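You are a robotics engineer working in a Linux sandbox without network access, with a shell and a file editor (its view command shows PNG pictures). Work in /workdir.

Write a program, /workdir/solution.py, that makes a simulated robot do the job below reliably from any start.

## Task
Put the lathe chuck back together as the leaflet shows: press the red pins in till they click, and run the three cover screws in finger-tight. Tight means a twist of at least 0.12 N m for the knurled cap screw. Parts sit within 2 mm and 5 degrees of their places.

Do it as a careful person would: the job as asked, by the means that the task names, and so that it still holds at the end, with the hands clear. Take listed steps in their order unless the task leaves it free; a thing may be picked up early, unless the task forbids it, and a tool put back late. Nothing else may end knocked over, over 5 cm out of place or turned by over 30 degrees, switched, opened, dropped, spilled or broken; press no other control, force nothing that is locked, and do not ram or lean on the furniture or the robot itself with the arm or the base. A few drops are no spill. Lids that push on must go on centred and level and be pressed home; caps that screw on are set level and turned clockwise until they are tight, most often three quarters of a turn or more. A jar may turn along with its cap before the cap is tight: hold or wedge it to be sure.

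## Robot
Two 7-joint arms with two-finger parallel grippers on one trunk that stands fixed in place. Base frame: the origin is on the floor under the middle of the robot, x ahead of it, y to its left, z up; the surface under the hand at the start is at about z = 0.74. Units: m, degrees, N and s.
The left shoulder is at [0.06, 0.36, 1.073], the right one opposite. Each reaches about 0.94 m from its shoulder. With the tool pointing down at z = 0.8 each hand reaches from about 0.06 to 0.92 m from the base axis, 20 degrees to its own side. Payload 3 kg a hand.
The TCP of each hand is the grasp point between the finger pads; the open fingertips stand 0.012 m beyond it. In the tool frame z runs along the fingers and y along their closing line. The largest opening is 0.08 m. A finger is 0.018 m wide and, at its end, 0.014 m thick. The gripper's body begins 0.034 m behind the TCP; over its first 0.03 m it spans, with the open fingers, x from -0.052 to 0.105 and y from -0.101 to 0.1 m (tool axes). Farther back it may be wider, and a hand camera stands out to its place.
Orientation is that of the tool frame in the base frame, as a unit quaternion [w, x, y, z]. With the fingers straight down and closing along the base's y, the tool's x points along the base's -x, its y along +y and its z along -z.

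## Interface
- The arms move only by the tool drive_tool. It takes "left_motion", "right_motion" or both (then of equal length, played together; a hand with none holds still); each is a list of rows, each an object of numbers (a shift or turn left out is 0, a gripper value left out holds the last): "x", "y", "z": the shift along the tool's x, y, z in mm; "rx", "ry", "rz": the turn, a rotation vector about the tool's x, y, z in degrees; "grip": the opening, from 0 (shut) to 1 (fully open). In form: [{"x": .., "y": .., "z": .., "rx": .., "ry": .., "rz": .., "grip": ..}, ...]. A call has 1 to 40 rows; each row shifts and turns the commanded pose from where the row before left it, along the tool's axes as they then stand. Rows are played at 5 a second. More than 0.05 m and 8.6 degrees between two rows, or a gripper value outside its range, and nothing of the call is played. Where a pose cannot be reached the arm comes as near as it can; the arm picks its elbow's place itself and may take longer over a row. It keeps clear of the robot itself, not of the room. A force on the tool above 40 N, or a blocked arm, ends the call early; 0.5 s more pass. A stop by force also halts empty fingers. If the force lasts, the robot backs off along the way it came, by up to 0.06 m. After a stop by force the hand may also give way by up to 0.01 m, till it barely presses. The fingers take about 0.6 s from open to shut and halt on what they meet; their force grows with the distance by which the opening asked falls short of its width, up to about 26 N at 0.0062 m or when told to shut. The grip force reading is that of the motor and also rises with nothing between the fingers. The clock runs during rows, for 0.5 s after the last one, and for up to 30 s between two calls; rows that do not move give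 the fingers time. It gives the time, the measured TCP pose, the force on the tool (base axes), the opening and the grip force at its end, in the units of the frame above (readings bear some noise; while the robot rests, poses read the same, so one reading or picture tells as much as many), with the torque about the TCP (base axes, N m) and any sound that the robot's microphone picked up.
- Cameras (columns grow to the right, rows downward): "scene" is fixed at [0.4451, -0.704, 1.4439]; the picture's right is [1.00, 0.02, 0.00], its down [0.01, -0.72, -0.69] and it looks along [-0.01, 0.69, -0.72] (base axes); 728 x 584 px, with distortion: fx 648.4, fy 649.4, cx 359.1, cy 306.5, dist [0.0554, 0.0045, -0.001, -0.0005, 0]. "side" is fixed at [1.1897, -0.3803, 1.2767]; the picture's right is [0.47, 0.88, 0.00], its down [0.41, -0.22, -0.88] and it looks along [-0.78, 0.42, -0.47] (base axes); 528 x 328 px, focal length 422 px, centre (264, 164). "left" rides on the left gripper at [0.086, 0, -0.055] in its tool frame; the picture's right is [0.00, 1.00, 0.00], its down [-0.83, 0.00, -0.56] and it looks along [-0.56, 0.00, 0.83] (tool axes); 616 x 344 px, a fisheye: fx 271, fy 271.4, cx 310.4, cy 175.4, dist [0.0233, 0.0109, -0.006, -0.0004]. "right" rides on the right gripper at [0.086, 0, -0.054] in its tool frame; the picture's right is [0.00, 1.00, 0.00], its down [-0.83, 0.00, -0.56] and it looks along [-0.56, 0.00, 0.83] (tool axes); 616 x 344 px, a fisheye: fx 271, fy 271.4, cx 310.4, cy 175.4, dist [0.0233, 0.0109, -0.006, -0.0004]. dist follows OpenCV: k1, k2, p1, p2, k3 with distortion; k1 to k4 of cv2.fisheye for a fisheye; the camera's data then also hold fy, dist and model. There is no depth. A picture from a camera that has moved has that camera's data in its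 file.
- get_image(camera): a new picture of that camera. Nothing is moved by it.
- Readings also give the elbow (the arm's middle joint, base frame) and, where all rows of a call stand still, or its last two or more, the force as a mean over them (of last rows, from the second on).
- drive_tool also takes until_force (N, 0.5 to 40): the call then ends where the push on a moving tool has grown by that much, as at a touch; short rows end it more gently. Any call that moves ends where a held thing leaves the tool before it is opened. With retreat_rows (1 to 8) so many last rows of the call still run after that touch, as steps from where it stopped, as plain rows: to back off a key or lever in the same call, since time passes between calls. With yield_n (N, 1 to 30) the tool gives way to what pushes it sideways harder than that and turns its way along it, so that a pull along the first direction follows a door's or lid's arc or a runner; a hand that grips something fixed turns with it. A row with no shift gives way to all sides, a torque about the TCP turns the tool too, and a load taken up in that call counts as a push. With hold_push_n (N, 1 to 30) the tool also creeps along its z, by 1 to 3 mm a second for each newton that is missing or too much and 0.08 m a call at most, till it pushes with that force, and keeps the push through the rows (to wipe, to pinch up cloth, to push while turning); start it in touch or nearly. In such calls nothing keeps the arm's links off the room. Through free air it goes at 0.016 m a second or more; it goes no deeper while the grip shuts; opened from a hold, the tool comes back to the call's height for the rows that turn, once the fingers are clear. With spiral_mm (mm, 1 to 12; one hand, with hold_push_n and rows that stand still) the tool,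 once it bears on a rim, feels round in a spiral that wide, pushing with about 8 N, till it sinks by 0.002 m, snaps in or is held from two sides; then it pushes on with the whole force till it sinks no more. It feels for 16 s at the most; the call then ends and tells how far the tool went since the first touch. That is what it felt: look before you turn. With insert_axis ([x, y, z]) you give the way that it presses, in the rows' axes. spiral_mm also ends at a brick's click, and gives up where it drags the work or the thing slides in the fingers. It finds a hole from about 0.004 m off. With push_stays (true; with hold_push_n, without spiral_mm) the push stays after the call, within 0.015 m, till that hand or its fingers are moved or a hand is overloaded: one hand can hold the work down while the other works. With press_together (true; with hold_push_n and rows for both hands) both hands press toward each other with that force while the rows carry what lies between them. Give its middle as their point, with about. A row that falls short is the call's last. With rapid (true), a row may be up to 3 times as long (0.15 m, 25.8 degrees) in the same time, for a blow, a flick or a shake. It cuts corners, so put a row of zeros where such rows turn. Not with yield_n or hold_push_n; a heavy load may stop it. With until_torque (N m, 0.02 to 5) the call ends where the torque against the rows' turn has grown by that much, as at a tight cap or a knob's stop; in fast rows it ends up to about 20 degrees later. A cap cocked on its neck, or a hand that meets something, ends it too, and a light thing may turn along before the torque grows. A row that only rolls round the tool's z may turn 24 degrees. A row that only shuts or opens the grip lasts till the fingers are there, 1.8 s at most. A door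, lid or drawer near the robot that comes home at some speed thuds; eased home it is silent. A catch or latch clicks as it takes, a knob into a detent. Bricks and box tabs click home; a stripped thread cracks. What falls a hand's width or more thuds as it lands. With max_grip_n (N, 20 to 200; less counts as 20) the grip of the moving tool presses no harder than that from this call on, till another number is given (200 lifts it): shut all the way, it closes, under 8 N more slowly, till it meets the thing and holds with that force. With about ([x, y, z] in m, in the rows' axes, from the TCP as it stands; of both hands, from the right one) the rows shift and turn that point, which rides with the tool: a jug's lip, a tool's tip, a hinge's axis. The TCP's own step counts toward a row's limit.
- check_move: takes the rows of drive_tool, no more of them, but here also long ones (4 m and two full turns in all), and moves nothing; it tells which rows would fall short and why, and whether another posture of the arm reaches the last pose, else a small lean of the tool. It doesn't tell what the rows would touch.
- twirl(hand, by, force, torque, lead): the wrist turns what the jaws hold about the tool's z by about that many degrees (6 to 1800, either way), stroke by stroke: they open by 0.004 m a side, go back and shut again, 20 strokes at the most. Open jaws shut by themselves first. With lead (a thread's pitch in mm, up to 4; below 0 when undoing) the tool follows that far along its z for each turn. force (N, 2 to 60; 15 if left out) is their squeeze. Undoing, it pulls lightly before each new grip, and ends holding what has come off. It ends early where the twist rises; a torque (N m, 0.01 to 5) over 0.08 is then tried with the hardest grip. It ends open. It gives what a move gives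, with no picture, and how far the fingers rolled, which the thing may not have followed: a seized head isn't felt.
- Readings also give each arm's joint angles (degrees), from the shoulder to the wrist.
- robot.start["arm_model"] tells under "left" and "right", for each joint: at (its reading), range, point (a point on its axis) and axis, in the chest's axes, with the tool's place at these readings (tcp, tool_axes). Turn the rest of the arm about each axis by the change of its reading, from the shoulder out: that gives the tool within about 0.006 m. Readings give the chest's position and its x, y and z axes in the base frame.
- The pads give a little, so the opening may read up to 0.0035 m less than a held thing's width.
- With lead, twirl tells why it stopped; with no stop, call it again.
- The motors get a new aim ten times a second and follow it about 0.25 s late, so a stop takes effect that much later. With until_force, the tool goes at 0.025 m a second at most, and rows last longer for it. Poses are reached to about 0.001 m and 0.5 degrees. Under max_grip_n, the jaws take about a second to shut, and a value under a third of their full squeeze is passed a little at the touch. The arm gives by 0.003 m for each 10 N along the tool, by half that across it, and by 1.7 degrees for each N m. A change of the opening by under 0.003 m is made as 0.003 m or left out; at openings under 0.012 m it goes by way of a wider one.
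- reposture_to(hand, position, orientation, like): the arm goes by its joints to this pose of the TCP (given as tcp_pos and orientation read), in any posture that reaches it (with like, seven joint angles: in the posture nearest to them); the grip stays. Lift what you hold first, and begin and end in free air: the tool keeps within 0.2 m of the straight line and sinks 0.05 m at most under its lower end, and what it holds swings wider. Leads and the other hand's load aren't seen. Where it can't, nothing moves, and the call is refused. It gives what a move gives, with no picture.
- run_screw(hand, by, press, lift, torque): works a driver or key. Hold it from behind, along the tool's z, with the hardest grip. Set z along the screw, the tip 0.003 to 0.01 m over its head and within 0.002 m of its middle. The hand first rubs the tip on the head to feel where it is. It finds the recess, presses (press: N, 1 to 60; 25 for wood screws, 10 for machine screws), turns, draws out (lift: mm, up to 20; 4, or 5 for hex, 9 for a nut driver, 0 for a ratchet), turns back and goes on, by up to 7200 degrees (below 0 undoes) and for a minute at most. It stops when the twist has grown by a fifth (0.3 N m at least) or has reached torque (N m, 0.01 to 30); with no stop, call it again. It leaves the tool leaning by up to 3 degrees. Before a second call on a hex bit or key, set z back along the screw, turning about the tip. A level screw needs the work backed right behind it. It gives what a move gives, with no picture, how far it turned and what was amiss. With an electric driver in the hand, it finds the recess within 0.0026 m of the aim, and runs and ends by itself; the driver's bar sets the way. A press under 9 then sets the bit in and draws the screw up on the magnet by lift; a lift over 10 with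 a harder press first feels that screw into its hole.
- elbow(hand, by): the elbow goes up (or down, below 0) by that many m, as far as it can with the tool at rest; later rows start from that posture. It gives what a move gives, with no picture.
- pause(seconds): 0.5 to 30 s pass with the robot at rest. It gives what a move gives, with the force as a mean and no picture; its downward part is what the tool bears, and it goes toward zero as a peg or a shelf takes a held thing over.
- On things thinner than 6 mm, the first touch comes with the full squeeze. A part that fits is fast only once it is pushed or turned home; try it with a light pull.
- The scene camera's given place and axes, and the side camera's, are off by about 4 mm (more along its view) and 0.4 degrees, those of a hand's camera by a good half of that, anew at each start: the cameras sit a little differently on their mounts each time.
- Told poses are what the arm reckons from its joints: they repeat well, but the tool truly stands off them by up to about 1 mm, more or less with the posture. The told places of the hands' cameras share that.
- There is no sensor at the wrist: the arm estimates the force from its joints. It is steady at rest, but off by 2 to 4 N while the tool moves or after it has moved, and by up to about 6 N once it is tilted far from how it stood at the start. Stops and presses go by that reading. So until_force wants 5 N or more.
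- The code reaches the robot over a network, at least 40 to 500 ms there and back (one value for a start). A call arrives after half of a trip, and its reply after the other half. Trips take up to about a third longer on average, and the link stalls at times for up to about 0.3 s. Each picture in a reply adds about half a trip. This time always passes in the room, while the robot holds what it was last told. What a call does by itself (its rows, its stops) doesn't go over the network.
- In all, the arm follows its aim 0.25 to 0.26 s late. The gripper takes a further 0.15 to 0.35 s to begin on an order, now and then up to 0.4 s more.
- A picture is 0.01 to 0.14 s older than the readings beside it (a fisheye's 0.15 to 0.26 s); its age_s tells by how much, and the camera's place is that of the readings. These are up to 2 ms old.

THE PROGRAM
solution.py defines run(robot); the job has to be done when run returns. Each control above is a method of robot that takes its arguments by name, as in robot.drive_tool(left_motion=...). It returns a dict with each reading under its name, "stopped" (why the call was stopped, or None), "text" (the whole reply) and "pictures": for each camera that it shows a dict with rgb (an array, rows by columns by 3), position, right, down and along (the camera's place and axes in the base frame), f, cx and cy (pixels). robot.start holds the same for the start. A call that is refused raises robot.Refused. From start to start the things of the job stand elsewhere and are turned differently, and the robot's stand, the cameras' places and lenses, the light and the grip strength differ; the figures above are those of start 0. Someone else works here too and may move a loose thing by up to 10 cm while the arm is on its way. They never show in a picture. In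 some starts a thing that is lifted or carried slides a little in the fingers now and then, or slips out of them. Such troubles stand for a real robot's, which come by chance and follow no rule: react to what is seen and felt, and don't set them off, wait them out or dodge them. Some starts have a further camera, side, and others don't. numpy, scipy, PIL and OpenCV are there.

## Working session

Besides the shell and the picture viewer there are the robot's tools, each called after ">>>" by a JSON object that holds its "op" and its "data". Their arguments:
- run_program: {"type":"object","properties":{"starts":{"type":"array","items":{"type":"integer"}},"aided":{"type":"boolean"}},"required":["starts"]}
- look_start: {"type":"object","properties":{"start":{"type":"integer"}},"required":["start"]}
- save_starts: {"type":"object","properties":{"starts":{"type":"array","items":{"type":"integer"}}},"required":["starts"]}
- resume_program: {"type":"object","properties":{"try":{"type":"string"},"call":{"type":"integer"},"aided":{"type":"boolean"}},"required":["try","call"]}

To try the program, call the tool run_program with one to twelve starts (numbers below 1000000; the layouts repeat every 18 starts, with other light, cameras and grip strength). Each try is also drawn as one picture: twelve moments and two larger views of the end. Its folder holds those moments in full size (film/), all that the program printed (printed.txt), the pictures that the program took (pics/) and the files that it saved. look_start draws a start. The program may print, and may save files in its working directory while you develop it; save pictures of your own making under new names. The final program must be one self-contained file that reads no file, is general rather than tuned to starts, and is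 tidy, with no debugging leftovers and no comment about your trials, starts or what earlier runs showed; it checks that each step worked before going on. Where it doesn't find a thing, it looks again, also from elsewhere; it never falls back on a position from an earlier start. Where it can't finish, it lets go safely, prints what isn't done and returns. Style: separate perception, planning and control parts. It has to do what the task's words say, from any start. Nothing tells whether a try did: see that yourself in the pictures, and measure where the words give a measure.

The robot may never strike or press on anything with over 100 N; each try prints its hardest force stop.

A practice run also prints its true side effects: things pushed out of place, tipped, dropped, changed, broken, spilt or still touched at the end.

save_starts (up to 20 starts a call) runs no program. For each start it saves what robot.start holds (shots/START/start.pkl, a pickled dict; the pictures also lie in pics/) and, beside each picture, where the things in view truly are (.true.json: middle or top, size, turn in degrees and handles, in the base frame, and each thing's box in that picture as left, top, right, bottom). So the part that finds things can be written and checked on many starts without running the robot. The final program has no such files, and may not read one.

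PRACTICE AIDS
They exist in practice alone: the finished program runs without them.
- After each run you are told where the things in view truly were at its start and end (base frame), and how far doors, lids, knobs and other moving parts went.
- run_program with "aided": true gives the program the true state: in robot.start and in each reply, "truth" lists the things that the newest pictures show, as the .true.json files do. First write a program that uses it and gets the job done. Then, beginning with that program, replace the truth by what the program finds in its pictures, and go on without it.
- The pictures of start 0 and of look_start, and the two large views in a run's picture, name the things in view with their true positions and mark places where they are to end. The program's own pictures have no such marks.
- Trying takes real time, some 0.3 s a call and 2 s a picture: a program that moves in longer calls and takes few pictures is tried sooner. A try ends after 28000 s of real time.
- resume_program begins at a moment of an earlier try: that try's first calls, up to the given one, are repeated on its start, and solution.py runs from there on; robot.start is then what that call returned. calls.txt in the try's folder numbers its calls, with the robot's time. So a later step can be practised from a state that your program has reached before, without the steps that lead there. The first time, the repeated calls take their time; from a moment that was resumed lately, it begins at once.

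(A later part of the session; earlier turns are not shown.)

```bash
cd /workdir && cat src/g_grasps.py src/h_control.py
```

```text
# ======================================================================================================
# Planning: how parts are taken, passed on and put in their places
# ======================================================================================================

HOVER, HEAD_GRIP, PINION_GRIP = 45.0, 14.0, 6.0
TIGHT = 0.125  # N m

# Tool poses that close from `opening` on a part `width` wide (None if unknown), and how awkward each one is.
Grips = namedtuple("Grips", "tools width opening cost")
Grasp = namedtuple("Grasp", "arm tool width opening direct")


class Seat:
    """A place in the chuck, at an angle round it, and the part that has been set into it."""

    def __init__(self, shape, angle=0):
        self.shape, self.angle, self.part, self.arm, self.done = shape, angle, None, None, False

    def pose(self, chuck, short=0.0):
        """The part's pose when it is home, or short of that by so much."""
        if isinstance(self.shape, Disc):
            return chuck @ upright((self.shape.seat + short) * Z, self.angle)
        if self.shape is PINION:
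            home = lying(PINION_HOME * heading(self.angle) - BORE_DEPTH * Z, self.angle + 180)
        else:
            home = lying(HOLE_CIRCLE * heading(self.angle) + (self.shape is SCREW) * EAR_TOP * Z, self.angle, -90)
        return chuck @ home @ shift(z=-short)

    def fingertips(self, chuck, height, yaw):
        """The tool's pose with its fingertips this far over where the head of the pin or screw is to end."""
        return downward(place(self.pose(chuck, height)) + (FINGERTIP - self.shape.back) * Z, yaw)

    def in_line(self, part, chuck):
        off = inverse(self.pose(chuck)) @ part.pose
        return level_distance(place(off), 0) < 2.5 and angle_between(axis_of(off), Z) < 8

    def holds(self, part, chuck):
        """Whether the part is in this seat, if not yet home."""
        return self.in_line(part, chuck) and abs(difference(self.pose(chuck), part.pose)[2]) < self.let_go + 3

    @property
    def entry(self):
        """How far short of home the part is lined up with its place."""
        if isinstance(self.shape, Disc):
            return 14 - self.shape.seat
        return self.shape.tip + (RIM_RADIUS - PINION_HOME + 6 if self.shape is PINION else 6)

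    @property
    def let_go(self):
        """How far short of home the fingers let go of it."""
        return {PINION: 14.0, PIN: 5.0, SCREW: 6.7}.get(self.shape, 0.0)

    @property
    def release_opening(self):
        return self.shape.width + 7

    @property
    def rolls(self):
        """The turns about its own axis with which the part may go in."""
        return {COVER: PIN_ANGLES, PINION: (0, -7, 7, -13, 13)}.get(self.shape, tuple(range(0, 360, 30)))


def pinch(point, yaw, pitch):
    """Tool poses whose fingertips reach down to the point and no lower, however they lean."""
    corner = 5 * np.abs(np.sin(np.radians(pitch)))
    return downward(point + vector(z=corner), yaw, pitch) @ shift(x=4 * np.sign(pitch), z=-FINGERTIP)


def astride(shape):
    """The tool's pose, in the frame of a rod that lies flat, with which the rod is taken to be put in: a pinion by
    its outer collar, a pin or screw by its shank with the head left free."""
    above, along = (8.6, PINION_GRIP) if shape is PINION else (FINGERTIP + 1.2 - shape.radius, PAD_HALF + 2)
    return frame(np.stack([Z, Y, -X], 1), vector(above, 0, along))


def direct_grips(part):
    """Grips from which the part can go on to its seat. A disc is taken by its hub."""
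    shape = part.shape
    if isinstance(shape, Disc):
        yaw, pitch = combinations(np.arange(0, 360, 15), (0, 15, 30, -15))
        return [Grips(part.pose @ pinch((shape.grip_height - FINGERTIP) * Z, yaw, pitch), shape.width,
                      shape.width + spare, cost + np.abs(pitch) / 8 + (shape is COVER) * np.abs(wrap(yaw, 120)) / 30)
                for spare, cost in ((20, 0), (8, 1.5))]
    if shape is PINION:
        roll, flip = combinations((0, -7, 7, -13, 13), (0, 180))
        tools = part.pose @ turn(Z, roll) @ shift(np.abs(roll) / 8) @ astride(shape) @ turn(Z, flip)
        return [Grips(tools, shape.width, shape.width + 12, np.abs(roll) / 4)]
    if abs(90 - angle_between(axis_of(part.pose), Z)) > 5:
        return []
    return [Grips((part.pose @ astride(shape))[None], shape.shank, shape.shank + spare, np.array([cost]))
            for spare, cost in ((12, 0), (6, 1))]


def rough_grips(part, turns, width=None):
    """Grips that can only move a rod to where it lies better, with the hand turned from its axis by these angles.
    They aim to have the rod deep between the pads and near their middle."""
    shape = part.shape
    turned, pitch, sideways, outward = combinations(turns, (-22, -11, 0, 6, 12, 18, 25, 34, 45), (-5.5, 0, 5.5),
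                                                    (5.5, 7, 8.5, 9.8))
    bearing = yaw_of(part.pose, 2) + turned
    along = shape.head + (shape.middle - shape.head) * np.abs(heading(turned)[:, 1]) * np.hypot(*axis_of(part.pose)[:2])
    aim, across = apply(part.pose, along[:, None] * Z), heading(bearing + 90)
    reach = ((apply(part.pose, shape.skin) - aim[:, None]) * across[:, None]).sum(-1)
    aim += across * (reach.max(1) + reach.min(1))[:, None] / 2
    tools = downward(aim, bearing, pitch) @ shift(x=-sideways, z=-outward)
    cost = np.abs(pitch) / 25 + outward / 2 + np.abs(sideways) / 5 + np.ptp(reach, axis=1) / 4
    return [Grips(tools, width, np.ptp(reach, axis=1).max() + spare, cost + 8 / spare) for spare in (10, 5)]


def ring_grips(part):
    """Grips that can only move the ring to where it lies better: on its wall where that is highest, or across it."""
    spokes = part.pose @ upright(RING.middle * Z, np.arange(0, 360, 10))
    spokes = spokes[(np.abs(axis_of(spokes, 1) @ Z) < 0.12) & (axis_of(spokes, 0) @ Z > -0.12)]
    index, flip, pitch, depth = combinations(range(len(spokes)), (0, 180), (-36, -18, 0, 18, 36), (4, 7, 10))
    yaw, deep, cost = yaw_of(spokes[index], 1) + flip, shift(z=depth - FINGERTIP), np.abs(pitch) / 25 - depth / 3
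    wall = apply(spokes[index], (RING.r.min() + RING.r.max()) / 2 * X)
    return [Grips(downward(wall, yaw, pitch / 2) @ deep, None, 20, cost),
            Grips(downward(part.centre, yaw + 90, pitch) @ deep, RING.width, RING.width + 10, cost)]


def grip_choices(part):
    """Kinds of grips, from the best to the last resort, and whether they are direct."""
    yield True, direct_grips(part)
    if part.shape is RING:
        yield False, ring_grips(part)
    if isinstance(part.shape, Rod):
        rise = abs(90 - angle_between(axis_of(part.pose), Z))
        square = rough_grips(part, range(0, 360, 30) if rise > 70 else (0, 180, 12, -12, 168, 192), part.shape.width)
        yield False, square + (rough_grips(part, (90, 270)) if rise < 25 and part.shape is not PINION else [])
        yield False, rough_grips(part, [turned for turned in range(0, 360, 15) if turned % 180])


def lowering(load, opening):
    """The tool's pitch, and its height over the table, at which its load rests best there; and how ill it rests."""
    shape, held = load
    pitch = np.arange(-45, 46)
    tools, (points, keep) = downward(np.zeros(3), 0, pitch), hand_balls(opening, load)
    needed = keep - apply(tools, points)[..., 2]
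    height, drop = needed.max(1), needed.max(1) - needed[:, keep == 0].max(1)
    lean = angle_between(axis_of(tools @ held), Z)
    cost = drop + (lean if isinstance(shape, Disc) else np.abs(lean - 89.5)) / 8 + np.abs(pitch) / 60
    return pitch[cost.argmin()], height[cost.argmin()], cost.min()


def approach_costs(planner, arm, tools, opening, ignore=(), height=HOVER):
    """The cost of each tool pose, if it can also be reached straight down from that height."""
    cost = planner.costs(arm, tools, opening, ignore, wish=4)[0]
    for share in (0.35, 1):
        kept = np.flatnonzero(np.isfinite(cost))
        cost[kept] += 0.1 * planner.costs(arm, raised(tools[kept], share * height), opening, ignore)[0]
    return cost


def placing_costs(planner, arm, seat, helds, ignore=(), slack=0.0):
    """The cost of putting in a part held in each of these ways, for each roll with which it may go in,
    if the fingers may end short by `slack`."""
    def tools(short):
        return (seat.pose(planner.scene.chuck, short) @ turn(Z, seat.rolls) @ inverse(helds)[:, None]).reshape(-1, 4, 4)

    cost = planner.costs(arm, tools(seat.let_go + slack), seat.shape.width, ignore, wish=0.5)[0]
    cost += approach_costs(planner, arm, tools(seat.entry), seat.release_opening, ignore)
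    return (cost / 2 + angle_between(axis_of(tools(0)), -Z) / 10).reshape(len(helds), -1)


def misses(scene, tools):
    """How often the fingers have got no hold in about these poses."""
    return sum(((np.linalg.norm(place(tools) - place(missed), axis=1) < 4)
                & (angle_between(axis_of(tools, 0), axis_of(missed, 0)) < 9) for missed in scene.misses),
               np.zeros(len(tools), int))


def plan_grasp(planner, arms, part, seat):
    """The best grasp from which the part can go on to its seat, or failing that, one that can move it."""
    for direct, families in grip_choices(part):
        options = []
        for rank, arm in enumerate(arms):
            for grips in families:
                cost = grips.cost + approach_costs(planner, arm, grips.tools, grips.opening, [part]) + 0.7 * rank
                cost += np.array([0, 3, np.inf])[np.minimum(misses(planner.scene, grips.tools), 2)]
                best = [i for i in np.argsort(cost)[:12 if direct else 60] if np.isfinite(cost[i])]
                helds = inverse(grips.tools[best]) @ part.pose
                if not direct:
                    cost[best] += [lowering((part.shape, held), grips.opening)[2] for held in helds]
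                elif best and part.shape not in (PIN, SCREW):
                    cost[best] += placing_costs(planner, arm, seat, helds, [part]).min(1)
                options += [(cost[i], Grasp(arm, grips.tools[i], grips.width, grips.opening, direct))
                            for i in best if np.isfinite(cost[i])]
        if options:
            return min(options, key=lambda option: option[0])[1]
    raise Setback("no hand can get at the %s" % part.shape.name)


def plan_set_down(planner, arm):
    """A tool pose that lays the load on a free piece of the table, where it is easy to take again."""
    (shape, held), opening = arm.load, min(arm.opening + 8, FULL_OPENING)
    pitch, height, _ = lowering(arm.load, opening)
    spots, chosen_spots = planner.scene.free_table, []
    remoteness = (level_distance(spots, place(arm.tool)) + 2 * level_distance(spots, vector(540, 250 * arm.sign))
                  + 1e3 * (planner.scene.clearance(spots + 8 * Z) < min(shape.radius + 40, 58))
                  + 4 * np.maximum(200 - level_distance(spots, place(planner.scene.chuck)), 0)
                  + 10 * sum(np.maximum(440 - level_distance(spots, shoulder), 0) for shoulder in planner.shoulders))
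    while len(chosen_spots) < 12 and len(spots):
        chosen_spots.append(spots[remoteness.argmin()])
        remoteness = remoteness + 1e4 * (level_distance(spots, chosen_spots[-1]) < 50)
    rank, yaw = combinations(range(len(chosen_spots)), range(0, 360, 30))
    tools = downward(np.reshape(chosen_spots, (-1, 3))[rank] + (height + 0.2) * Z, yaw, pitch)
    cost = approach_costs(planner, arm, tools, opening) + rank / 3
    if isinstance(shape, Rod):
        rest = lying(place(tools @ held) * [1, 1, 0] + (TABLE + shape.radius) * Z, yaw_of(tools @ held, 2))
        cost += sum(np.minimum(planner.costs(arm, rest @ turn(X, swing) @ astride(shape), 30, wish=20)[0], 8)
                    for swing in (-20, 0, 20)) / 3
    if not np.isfinite(cost).any():
        raise Setback("there is no free place to lay the %s down" % shape.name)
    return tools[cost.argmin()]


def plan_meeting(planner, holder, towards):
    """The pose in which one hand offers the head of its pin or screw, and the pose, in that part's frame,
    in which the other hand takes it with its fingers crossed to the first one's."""
    scene, taker = planner.scene, holder.other
    x, y, z, yaw, flip = combinations(np.arange(380, 660, 45), holder.sign * np.arange(-90, 231, 40), (850, 890, 950),
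                                      (-20, 0, 20), (90, 270))
    spots = vector(x, y, z)
    cost = (level_distance(spots, towards) + level_distance(spots, place(holder.tool)) / 3 + 2 * (z - 850)) / 150
    cost += 6 * ramp(level_distance(spots, place(scene.chuck)), 150, 80) + (scene.support(spots) > TABLE)
    cost += np.abs(yaw) / 40
    offers, takes = downward(spots, 90 * holder.sign + yaw, -45), shift(z=-HEAD_GRIP) @ turn(Z, flip)
    for batch in np.array_split(np.argsort(cost), 8):
        taking = offers[batch] @ holder.load[1] @ takes[batch]
        total = cost[batch] + planner.costs(holder, offers[batch], 25, wish=35)[0]
        total += (planner.costs(taker, taking, 25, wish=35)[0] + planner.costs(taker, taking @ shift(z=-70), 25)[0]) / 2
        if np.isfinite(total).any():
            return offers[batch[total.argmin()]], takes[batch[total.argmin()]]
    raise Setback("the hands find no place to meet")


def plan_stroke(planner, arm, seat):
    """The yaw at which the hand begins each clockwise stroke on a screw, and how far the stroke goes."""
    yaws = -np.arange(0, 360, 12)
    tools = downward(place(seat.pose(planner.scene.chuck)) + (HEAD_GRIP + 2) * Z, yaws)
    cost, joints = planner.costs(arm, tools, seat.release_opening)
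    low, high = arm.kinematics.limits[6]
    ease = np.where(np.isfinite(cost), np.minimum(joints[:, 6] - low, high - joints[:, 6]) - 30, -1)
    for length in range(240, 47, -24):
        least = np.min([np.roll(ease, -step) for step in range(length // 12 + 1)], 0)
        if least.max() > 0:
            return yaws[least.argmax()], length
    raise Setback("there is no room to turn the screw")


# ======================================================================================================
# Control: one arm's moves, grip and camera
# ======================================================================================================

class Link:
    """The robot, and its latest readings."""

    def __init__(self, robot):
        self.robot, self.reply = robot, robot.start

    def heard(self, sound):
        return any(line.startswith("heard") and sound in line for line in self.reply["text"].splitlines())

    def call(self, tool, **arguments):
        try:
            self.reply = getattr(self.robot, tool)(**arguments)
        except self.robot.Refused as refusal:
            raise NoWay("the robot refused a move: %s" % refusal) from refusal
        return self.reply


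class Arm:
    def __init__(self, link, planner, side, kinematics):
        self.link, self.planner, self.side, self.kinematics = link, planner, side, kinematics
        self.sign, self.other, self.parked = 1 if side == "left" else -1, None, False
        self.mount, self.mount_score = CAMERA_MOUNT, 0.0
        self.chuck = None  # the chuck's pose by this arm's own reckoning
        self.load = None  # (shape, pose in the tool's frame) of what it holds
        self.way_out = []  # poses through which it can leave the tight place it is in

    def reading(self, name):
        return np.array(self.link.reply["%s_%s" % (self.side, name)], float)

    @property
    def tool(self):
        w, x, y, z = self.reading("orientation")
        return frame(Rotation.from_quat([x, y, z, w]).as_matrix(), 1000 * self.reading("tcp_pos"))

    @property
    def joints(self):
        return self.reading("joint angles")

    @property
    def opening(self):
        return 1000 * float(self.reading("width"))

    def look(self):
        picture = self.link.robot.get_image(camera=self.side)["pictures"][self.side]
        return View(picture, self.tool, self.mount, self.opening)

    def call(self, tool, **arguments):
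        """Runs one of the robot's moves, and tells why it was stopped, if it was."""
        self.parked = False
        stopped = self.link.call(tool, **arguments)["stopped"]
        if self.load and (self.opening < 2.5 or "left the tool" in (stopped or "")):
            shape, self.load = self.load[0], None
            raise Lost("the %s slipped out of the fingers" % shape.name)
        return stopped

    def drive(self, rows, **options):
        return self.call("drive_tool", **{self.side + "_motion": rows}, **options)

    def grip(self, opening):
        if abs(opening - self.opening) > 1.5:
            self.drive([{"grip": float(np.clip(opening / FULL_OPENING, 0, 1))}])

    def close_on(self, width):
        """Shuts the fingers, and tells whether they hold something of this width, or of any if it is None."""
        self.grip(0)
        return self.opening > 2.5 if width is None else -3.2 < self.opening - width < 1

    def release(self, opening):
        """Lets go; tells what twist about the vertical went off the hand. The torque reading drifts while the arm
        moves, but not while only the fingers do."""
        self.load, before = None, self.reading("ft_torque")
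        self.grip(opening)
        return (before - self.reading("ft_torque"))[2]

    def rows_through(self, poses):
        steps = [difference(a, b) for a, b in zip([self.tool] + list(poses), poses)]
        return [dict(zip(("x", "y", "z", "rx", "ry", "rz"), map(float, step))) for step in steps]

    def rows_to(self, goal, step):
        change = difference(self.tool, goal)
        count = int(np.clip(np.ceil(max(np.linalg.norm(change[:3]) / step, np.linalg.norm(change[3:]) / 8)), 1, 39))
        return self.rows_through(self.tool @ motion(change * np.linspace(0, 1, count + 1)[1:, None])) + [{}]

    def move(self, goal, step=25.0):
        """A straight move through free air."""
        stopped = self.drive(self.rows_to(goal, step))
        if stopped:
            raise Setback("a move of the %s hand was stopped: %s" % (self.side, stopped))

    def settle(self, goal, within=0.8):
        """Moves to a goal nearby and works off what error is left."""
        for gain in (1, 0.7, 0.7):
            error = difference(self.tool, goal)
            if np.linalg.norm(error[:3]) < within and np.linalg.norm(error[3:]) < 0.7 * within:
                break
            self.move(self.tool @ motion(gain * error), 15)

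    def feel(self, goal, force, step=3.0):
        """Moves towards the goal until it meets this force; tells how far short of the goal it ended."""
        way, short = unit(place(goal) - place(self.tool)), np.inf
        for _ in range(4):
            stopped = self.drive(self.rows_to(goal, step), until_force=force)
            before, short = short, float((place(goal) - place(self.tool)) @ way)
            if not stopped or short < 1 or before - short < 0.8:
                break
        return short

    def search(self, way, force, width):
        """Presses along a direction of the base frame and feels round in a spiral for the hole."""
        self.drive([{}] * 4, hold_push_n=force, spiral_mm=width, insert_axis=list(map(float, way @ self.tool[:3, :3])))

    def withdraw(self):
        while self.way_out:
            self.move(self.way_out.pop(0), 15)

    def reposture(self, pose, joints):
        x, y, z, w = map(float, Rotation.from_matrix(pose[:3, :3]).as_quat())
        stopped = self.call("reposture_to", hand=self.side, position=list(map(float, place(pose) / 1000)),
                            orientation=[w, x, y, z], like=list(map(float, joints)))
        if stopped:
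            raise Setback("a move of the %s hand was stopped: %s" % (self.side, stopped))

    def travel(self, goal):
        """Goes to a pose by a planned route, and by another one if the robot refuses that."""
        refused = []
        while len(refused) < 8:
            stops, leg = self.planner.route(self, goal, refused), np.zeros((2, 7))
            try:
                for pose, joints in stops:
                    if joints is not None:
                        leg = np.array([self.joints, joints])
                        self.reposture(pose, joints)
                    elif np.abs(difference(self.tool, pose)).max() > 3:
                        self.move(pose)
                return
            except NoWay:
                refused.append(leg)
        raise NoWay("the robot refuses every way for the %s hand" % self.side)

    def travel_to_any(self, goals):
        for goal in goals:
            with suppress(NoWay):
                return self.travel(goal)
        raise NoWay("the %s hand cannot get there" % self.side)

    def park(self):
        if not self.parked:
            self.travel(downward(vector(400, 470 * self.sign, 1050), 180))
            self.parked = True

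    def take_turn(self):
        """Has the other hand make room; if this one hems it in, this one leaves first."""
        try:
            self.other.park()
        except NoWay:
            self.park()
            self.other.park()

    def close_views(self, target, distances, ignore=()):
        """Two pictures of a place from different sides."""
        self.take_turn()
        self.grip(FULL_OPENING)
        views = []
        for _ in range(2):
            self.travel_to_any(self.planner.viewpoints(self, target, views, distances, ignore))
            views.append(self.look())
        return views
```

```bash
cd /workdir && cat src/i_job.py
```

```text
# ======================================================================================================
# The job
# ======================================================================================================

class Job:
    ATTEMPTS = 11
    # Rounds of places for the left camera, mirrored for the right one: x, y, and the tool's yaw and pitch.
    OVERVIEWS = [[(420, 200, 180, 20), (660, 330, 180, 20)], [(600, 30, 180, 30), (430, 400, 180, 28)],
                 [(380, 10, 180, 15), (670, 220, 150, 22)]]

    def __init__(self, robot):
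        link, self.scene = Link(robot), Scene()
        kinematics = {side: Kinematics(robot.start, side) for side in ("left", "right")}
        self.planner = Planner(self.scene, [model.pivots[0] for model in kinematics.values()])
        self.left, self.right = self.arms = [Arm(link, self.planner, *item) for item in kinematics.items()]
        self.left.other, self.right.other = self.right, self.left
        self.seats = ([Seat(GEAR), Seat(RING)] + [Seat(shape, angle) for shape in (PINION, PIN) for angle in PIN_ANGLES]
                      + [Seat(COVER, SCREW_ANGLES[0])] + [Seat(SCREW, angle) for angle in SCREW_ANGLES])

    def run(self):
        for seat in self.seats:
            earlier = self.seats[:self.seats.index(seat)]
            if all(other.done or other.shape is seat.shape for other in earlier):
                self.persist(seat)
        self.clear_hands()
        for seat in self.seats:
            if not seat.done:
                print("Not done: the %s at %d degrees round the chuck." % (seat.shape.name, seat.angle))
        if all(seat.done for seat in self.seats):
            print("The chuck is together: the pins are pressed home and the screws are tight.")

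    def persist(self, seat):
        """Fits one part, looking afresh and trying again after each setback."""
        lost = False
        for attempt in range(self.ATTEMPTS):
            try:
                if attempt:
                    self.recover(seat, attempt, lost)
                elif not self.scene.loose(seat.shape):
                    self.survey(seat.shape, rounds=1)
                return self.fit(seat)
            except (Setback, ValueError) as setback:  # numpy raises ValueError on a picture with nothing to fit
                print("Setback with the %s: %s." % (seat.shape.name, setback))
                lost = isinstance(setback, Lost)
        self.clear_hands()

    def recover(self, seat, attempt, lost):
        """Frees the hands, and looks for a part that is astray: on the chuck if it may be there, then on the table."""
        astray = seat.part is None and not any(arm.load for arm in self.arms)
        fell_on_chuck = lost and any(self.scene.over_chuck(place(arm.tool), 50) for arm in self.arms)
        self.clear_hands()
        if astray and self.left.chuck is not None and (fell_on_chuck or attempt % 4 == 0) and self.search_chuck(seat):
            return
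        if seat.part is None and (astray or not self.scene.loose(seat.shape)):
            self.survey(seat.shape, rounds=1 + attempt // 3)

    def clear_hands(self):
        """Leaves tight places, lays down what the hands hold, and parks them."""
        for action in (self.back_out, self.empty_hand, Arm.park, self.let_go):
            for arm in sorted(self.arms, key=lambda arm: arm.load is not None):
                try:
                    action(arm)
                except Setback as setback:
                    print("Setback while clearing the hands: %s." % setback)

    @staticmethod
    def back_out(arm):
        if arm.load is None and arm.way_out and arm.opening > 2.5:
            arm.grip(min(arm.opening + 7, FULL_OPENING))
        arm.withdraw()

    def empty_hand(self, arm):
        if arm.load:
            arm.take_turn()
            self.set_down(arm)

    @staticmethod
    def let_go(arm):
        """The last resort for a load: it is lowered where the hand is, until it touches."""
        if arm.load:
            arm.way_out = [arm.tool]
            arm.feel(raised(arm.tool, TABLE - arm.tool[2, 3]), 6, 10)
            arm.release(min(arm.opening + 10, FULL_OPENING))
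            arm.withdraw()

    # ---- looking ----

    def survey(self, needed, rounds):
        """Looks over the table, from further places as long as the chuck or the part needed is missing."""
        wanted, views = Counter(seat.shape for seat in self.seats if seat.part is None), []
        if self.scene.chuck is None:
            for arm in self.arms:
                if arm.tool[2, 3] < 1060:
                    arm.move(raised(arm.tool, 1070 - arm.tool[2, 3]))
        for done, spots in enumerate(self.OVERVIEWS, 1):
            for arm in sorted(self.arms, key=lambda arm: arm.parked):
                views += self.overview(arm, spots)
            read_scene(self.scene, views, wanted)
            if done >= rounds and self.scene.loose(needed) and self.scene.leaflet is not None:
                break
        if not self.scene.loose(needed):
            raise Setback("it is nowhere to be seen")
        for arm in sorted(self.arms, key=lambda arm: arm.parked):
            if arm.chuck is None:
                self.measure_chuck(arm)

    @staticmethod
    def overview(arm, spots):
        arm.take_turn()
        arm.grip(FULL_OPENING)
        views = []
        for x, y, yaw, pitch in spots:
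            tool = downward(np.zeros(3), yaw * arm.sign, pitch)
            arm.travel(frame(origin=vector(x, y * arm.sign, 1145) - place(tool @ arm.mount)) @ tool)
            views.append(arm.look())
        if arm.mount_score < 0.65:
            fit = calibrate_mount(views)
            if fit.score > arm.mount_score:
                arm.mount, arm.mount_score = fit.pose, fit.score
        for view in views:
            view.mount = arm.mount
        return views

    def measure_chuck(self, arm):
        """Each arm measures the chuck for itself, so that its own errors drop out."""
        views = arm.close_views(place(self.scene.chuck), (160, 200))
        fit = locate_chuck(self.scene.chuck, views, (0, 60) if arm.other.chuck is None else (0,))
        if fit.score < CHUCK.least_score:
            if arm.other.chuck is None:
                self.scene.chuck = None
            raise Setback("the chuck is not where it seemed to be")
        arm.chuck = self.scene.chuck = fit.pose

    def search_chuck(self, seat):
        """Tells whether the seat's part is found on the chuck, in its seat or out of it."""
        arm, expected = seat.arm or self.left, seat.pose(self.scene.chuck, seat.let_go)
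        views = arm.close_views(place(expected), (170, 210))
        part = find_on_chuck(self.scene, seat.shape, views, expected)
        if seat.shape is GEAR and (part is None or seat.in_line(part, self.scene.chuck)):
            part = Part(GEAR, expected) if self.feel_for_gear(arm, seat) else None
        if part:
            self.scene.parts.append(part)
            if seat.holds(part, self.scene.chuck):
                seat.arm, seat.part, part.fitted = arm, part, True
        return part is not None

    def feel_for_gear(self, arm, seat):
        """Tells whether the gear is in its seat, where its edges are too dark to tell in a picture."""
        grip = downward(place(seat.pose(arm.chuck)) + GEAR.grip_height * Z, 180)
        self.come_to(arm, raised(grip, seat.entry), seat.release_opening)
        seated = arm.feel(grip, 8, 2.5) < 1.8 and arm.close_on(GEAR.width)
        arm.release(seat.release_opening)
        arm.withdraw()
        return seated

    def inspect(self, arm, part):
        views = arm.close_views(part.centre, (190, 240) if isinstance(part.shape, Disc) else (140, 180, 230), [part])
        if not locate(self.scene, part, views):
            self.scene.parts.remove(part)
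            self.scene.dismissed.append((part.shape, part.centre))
            raise Setback("it is not where it was seen")

    def inspect_with_either(self, arm, part):
        """Has the other arm look if this one cannot; returns the one that did."""
        with suppress(NoWay):
            self.inspect(arm, part)
            return arm
        self.scene.dismissed.append((part.shape, part.centre))
        self.inspect(arm.other, part)
        return arm.other

    def check_hold(self, arm):
        """Looks at how the part sits in the fingers now."""
        shape, held = arm.load
        fit = locate_held(shape, arm.look(), held)
        if fit.score < GLANCE_SCORE:
            raise Setback("it cannot be made out in the fingers")
        arm.load = shape, fit.pose

    # ---- fetching ----

    def fetch(self, seat):
        """Ends with a part for the seat in a hand, held the way it goes in; returns that arm."""
        part = self.scene.easiest(seat.shape)
        arm = self.left if part.centre[1] > (150 if seat.shape in (PIN, SCREW) else 0) else self.right
        try:
            for _ in range(4):
                arm = self.inspect_with_either(arm, part)
                grasp = plan_grasp(self.planner, [arm, arm.other], part, seat)
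                if grasp.arm is not arm:
                    arm = grasp.arm
                    self.inspect(arm, part)
                    grasp = plan_grasp(self.planner, [arm], part, seat)
                self.pick(grasp, part)
                if grasp.direct:
                    return self.hand_over(arm, seat) if seat.shape in (PIN, SCREW) else arm
                part = self.set_down(arm)
            raise Setback("it will not lie so that it can be taken")
        except Setback:
            self.scene.troubles.append(part.centre)
            raise

    def pick(self, grasp, part):
        arm, hover = grasp.arm, raised(grasp.tool, HOVER)
        arm.grip(grasp.opening)
        arm.travel(hover)
        arm.settle(hover, 1.5)
        if self.scene.trouble_with(part) < 2 and has_moved(self.scene, part, arm.look()):
            raise Setback("it has been moved")
        arm.way_out = [hover]
        self.scene.misses.append(grasp.tool)
        if arm.feel(raised(grasp.tool, 10), 10, 5) > 3 or arm.feel(grasp.tool, 8, 2) > 1.6:
            raise Setback("the fingers met something on the way down")
        held = inverse(arm.tool) @ part.pose
        if not arm.close_on(grasp.width):
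            raise Setback("the fingers closed to %.1f mm, which is not its width" % arm.opening)
        if grasp.width:
            held[1, 3] -= apply(held, part.shape.head * Z)[1]
        arm.load = part.shape, held
        self.scene.parts.remove(part)
        arm.withdraw()
        self.scene.misses.pop()

    def set_down(self, arm):
        """Lays the load on the table; returns it as a loose part."""
        tool = plan_set_down(self.planner, arm)
        arm.travel(raised(tool, HOVER))
        arm.way_out = [raised(tool, HOVER)]
        arm.feel(raised(tool, -1), 6)
        part = Part(arm.load[0], arm.tool @ arm.load[1])
        arm.release(min(arm.opening + 10, FULL_OPENING))
        arm.withdraw()
        self.scene.parts.append(part)
        return part

    def hand_over(self, holder, seat):
        """The other hand takes the pin or screw by its head, so that it points along that hand's fingers."""
        taker, shape = holder.other, seat.shape
        offer, take = plan_meeting(self.planner, holder, place(seat.pose(self.scene.chuck)))
        holder.travel(offer)
        holder.settle(offer, 1.5)
        offered = holder.tool @ holder.load[1]
        taker.grip(shape.width + 8)
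        taker.travel(offered @ take @ shift(z=-70))
        taker.way_out, holder.way_out = [taker.tool], [holder.tool @ shift(z=-50)]
        for _ in range(3):
            taker.move(offered @ take @ shift(z=-22), 15)
            expected, fit = offered, locate_offered(shape, taker.look(), offered, holder.tool)
            if fit.score < GLANCE_SCORE:
                raise Setback("the other hand cannot make it out")
            offered = fit.pose
            holder.load = shape, inverse(holder.tool) @ offered
            if np.abs(difference(expected, offered)[:5]).max() < 2:
                break
        taker.move(offered @ take @ shift(z=-14))
        if taker.feel(offered @ take, 8, 2) > 1.6 or not taker.close_on(shape.width):
            raise Setback("the other hand did not get hold of it")
        held = inverse(taker.tool) @ offered @ take @ shift(z=HEAD_GRIP)
        held[1, 3] = 0
        holder.release(22)
        taker.load, taker.way_out = (shape, held), []
        holder.withdraw()
        taker.take_turn()
        return taker

    # ---- fitting ----

    def fit(self, seat):
        if seat.part is None:
            seat.arm = self.fetch(seat)
            self.insert(seat.arm, seat)
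        finish = {PINION: self.push_pinion, PIN: self.press_pin, COVER: self.check_cover, SCREW: self.run_screw_in}
        if seat.shape in finish:
            finish[seat.shape](seat.arm, seat)
        seat.done = True
        for arm in self.arms:
            arm.withdraw()

    def insert(self, arm, seat):
        """Lines the part up with its seat, feels it in as far as it goes freely, and lets go."""
        def tool(short):
            return seat.pose(arm.chuck, short) @ turn(Z, roll) @ inverse(arm.load[1])

        def short_of_let_go():
            return (place(tool(seat.let_go)) - place(arm.tool)) @ way

        if seat.shape is SCREW:
            yaw, stroke = plan_stroke(self.planner, arm, seat)
            roll = yaw_of(seat.pose(arm.chuck)) - yaw
        else:
            cost = placing_costs(self.planner, arm, seat, arm.load[1][None], slack=1.5)[0]
            if not np.isfinite(cost).any():
                raise Setback("the hand cannot reach its place")
            roll = seat.rolls[cost.argmin()]
        way = unit(place(tool(0)) - place(tool(1)))
        arm.travel(tool(seat.entry + 5))
        arm.way_out = [arm.tool, raised(arm.tool, 25)]
        self.check_hold(arm)
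        arm.move(tool(seat.entry + 1))
        arm.settle(tool(seat.entry - 2))
        beyond = 0 if seat.shape is PINION else 2
        arm.feel(tool(seat.let_go - beyond), 8, 2.5)
        if short_of_let_go() > 1.8:
            arm.search(way, 10, 4)
            arm.feel(tool(seat.let_go - beyond), 8, 2.5)
        if short_of_let_go() > 1.8:
            raise Setback("it stuck %.1f mm short of its place" % short_of_let_go())
        if seat.shape is SCREW:
            self.start_thread(arm, stroke)
        arm.release(seat.release_opening)
        seat.part = Part(seat.shape, seat.pose(self.scene.chuck), fitted=True)
        self.scene.parts.append(seat.part)

    def unseat(self, seat, reason):
        self.scene.parts.remove(seat.part)
        seat.part = None
        raise Lost(reason)

    def come_to(self, arm, pose, opening):
        """Brings the fingers to a pose at the chuck, from close by or from anywhere."""
        if not arm.way_out:
            arm.take_turn()
            arm.grip(opening)
            arm.travel(raised(pose, 25))
        arm.way_out = [pose, raised(pose, 25)]
        arm.settle(pose, 1.2)
        arm.grip(opening)

    def push_pinion(self, arm, seat):
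        """Pushes the pinion home with the side of the shut fingers."""
        def tool(short):
            return downward(place(seat.pose(arm.chuck, short + PAD_HALF)) + 5.5 * Z, yaw)

        yaws = yaw_of(arm.chuck) + seat.angle + np.array([0, 180])
        yaw = yaws[np.abs(wrap(yaws - yaw_of(arm.tool))).argmin()]
        self.come_to(arm, tool(seat.let_go + 5), 0)
        short = arm.feel(tool(-4), 14, 2) - 4
        if short < -1.4:
            self.unseat(seat, "it is not in its bore")
        if short > 1.5:
            raise Setback("it stands %.1f mm out of its bore" % short)

    def head_height(self, arm, seat, yaw):
        """Feels with the shut fingertips how far the head of a pin or screw stands above where it is to end."""
        self.come_to(arm, seat.fingertips(arm.chuck, seat.let_go + 5, yaw), 0)
        height = arm.feel(seat.fingertips(arm.chuck, -4, yaw), 7, 1.5) - 4
        arm.move(arm.way_out[0])
        if height < -2.5:
            self.unseat(seat, "it is not in its hole")
        return height

    def press_pin(self, arm, seat):
        """Presses the pin, harder each time, until it has clicked down."""
        yaw = yaw_of(arm.tool) if arm.way_out else 180
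        height, clicked = self.head_height(arm, seat, yaw), False
        if not (3.6 < height < 8.5 or abs(height) < 1.2):
            self.unseat(seat, "it does not stand in its hole")
        for step, force in ((1, 34), (2, 39), (3, 39), (4, 39)):
            arm.drive(arm.rows_to(seat.fingertips(arm.chuck, -30, yaw), step), until_force=force)
            clicked = clicked or arm.link.heard("snap")
            if self.head_height(arm, seat, yaw) < (2.2 if clicked else 0.8):
                return
        raise Setback("it does not click down")

    def check_cover(self, arm, seat):
        """Looks whether the cover lies flat with its ears over the holes; if not, it counts as loose again."""
        arm.withdraw()
        home, cover = seat.pose(arm.chuck), seat.part
        fit = locate_disc(self.scene, cover, arm.close_views(place(home), (170, 210), [cover]))
        error = wrap(difference(home, fit.pose), 120)
        if fit.score < COVER.least_score:
            self.unseat(seat, "it is not on the chuck")
        if np.abs(error).max() > 1.7:
            cover.pose, cover.fitted, seat.part = fit.pose, False, None
            raise Setback("it does not lie in its place")

    def start_thread(self, arm, stroke):
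        """The first stroke, about the screw's own axis however it sits in the fingers."""
        axis, angles = place(arm.tool @ arm.load[1]), np.arange(8, stroke + 1, 8)
        arm.drive(arm.rows_through(upright(axis - vector(z=angles * SCREW_PITCH / 360), -angles)
                                   @ frame(origin=-axis) @ arm.tool), until_torque=0.3)

    def run_screw_in(self, arm, seat):
        """Turns the screw in until its head is felt to be down, and then until it is measured to be tight."""
        yaw, stroke = plan_stroke(self.planner, arm, seat)
        for leeway in (1.2, 1.2, 2, 2):
            height = self.head_height(arm, seat, yaw_of(arm.tool) if arm.way_out else yaw)
            if height > leeway:
                self.run_down(arm, seat, yaw, stroke, height)
            elif self.tighten(arm, seat, yaw, height):
                return
        raise Setback("it does not get tight")

    def run_down(self, arm, seat, yaw, stroke, height):
        """Turns the screw by a little more than its head has left to go."""
        for _ in range(2 + int(2000 / stroke)):
            self.regrip(arm, seat, yaw, max(height - 1.5, -0.3))
            arm.drive([{"rz": 24, "z": 24 * SCREW_PITCH / 360}] * (stroke // 24), until_torque=0.5)
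            height -= ((yaw + 10 - yaw_of(arm.tool)) % 360 - 10) * SCREW_PITCH / 360
            arm.release(seat.release_opening)
            if height < -0.5:
                break

    def tighten(self, arm, seat, yaw, height):
        """Twists till the pads slip, easing to a halt; tells whether the screw has twice borne the twist asked for.
        The pads bite hardest just before one of the head's six corners, so the strokes vary until they end there."""
        length, borne = 22, 0
        for _ in range(14):
            self.regrip(arm, seat, yaw, height - 0.9)
            arm.drive([{"rz": (length - 4) / 6}] * 6 + [{"rz": 0.5}] * 8)
            if arm.release(seat.release_opening) >= TIGHT:
                borne += 1
            else:
                length = 10 + (length + 3) % 60
            if borne == 2:
                return True
        return False

    def regrip(self, arm, seat, yaw, height):
        """Swings the open fingers back to this yaw, and shuts them on a screw head that stands at this height."""
        pose = downward(place(seat.pose(arm.chuck, height)) + HEAD_GRIP * Z, yaw)
        arm.grip(seat.release_opening)
        back = (yaw - yaw_of(arm.tool) + 30) % 360 - 30
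        count = int(np.ceil(abs(back) / 24))
        if count:
            arm.drive([{"rz": float(-back / count)}] * count)
        arm.way_out = [raised(pose, 35)]
        arm.settle(pose, 0.9)
        if not arm.close_on(SCREW.width):
            self.unseat(seat, "it is not in its hole")


def run(robot):
    Job(robot).run()
```

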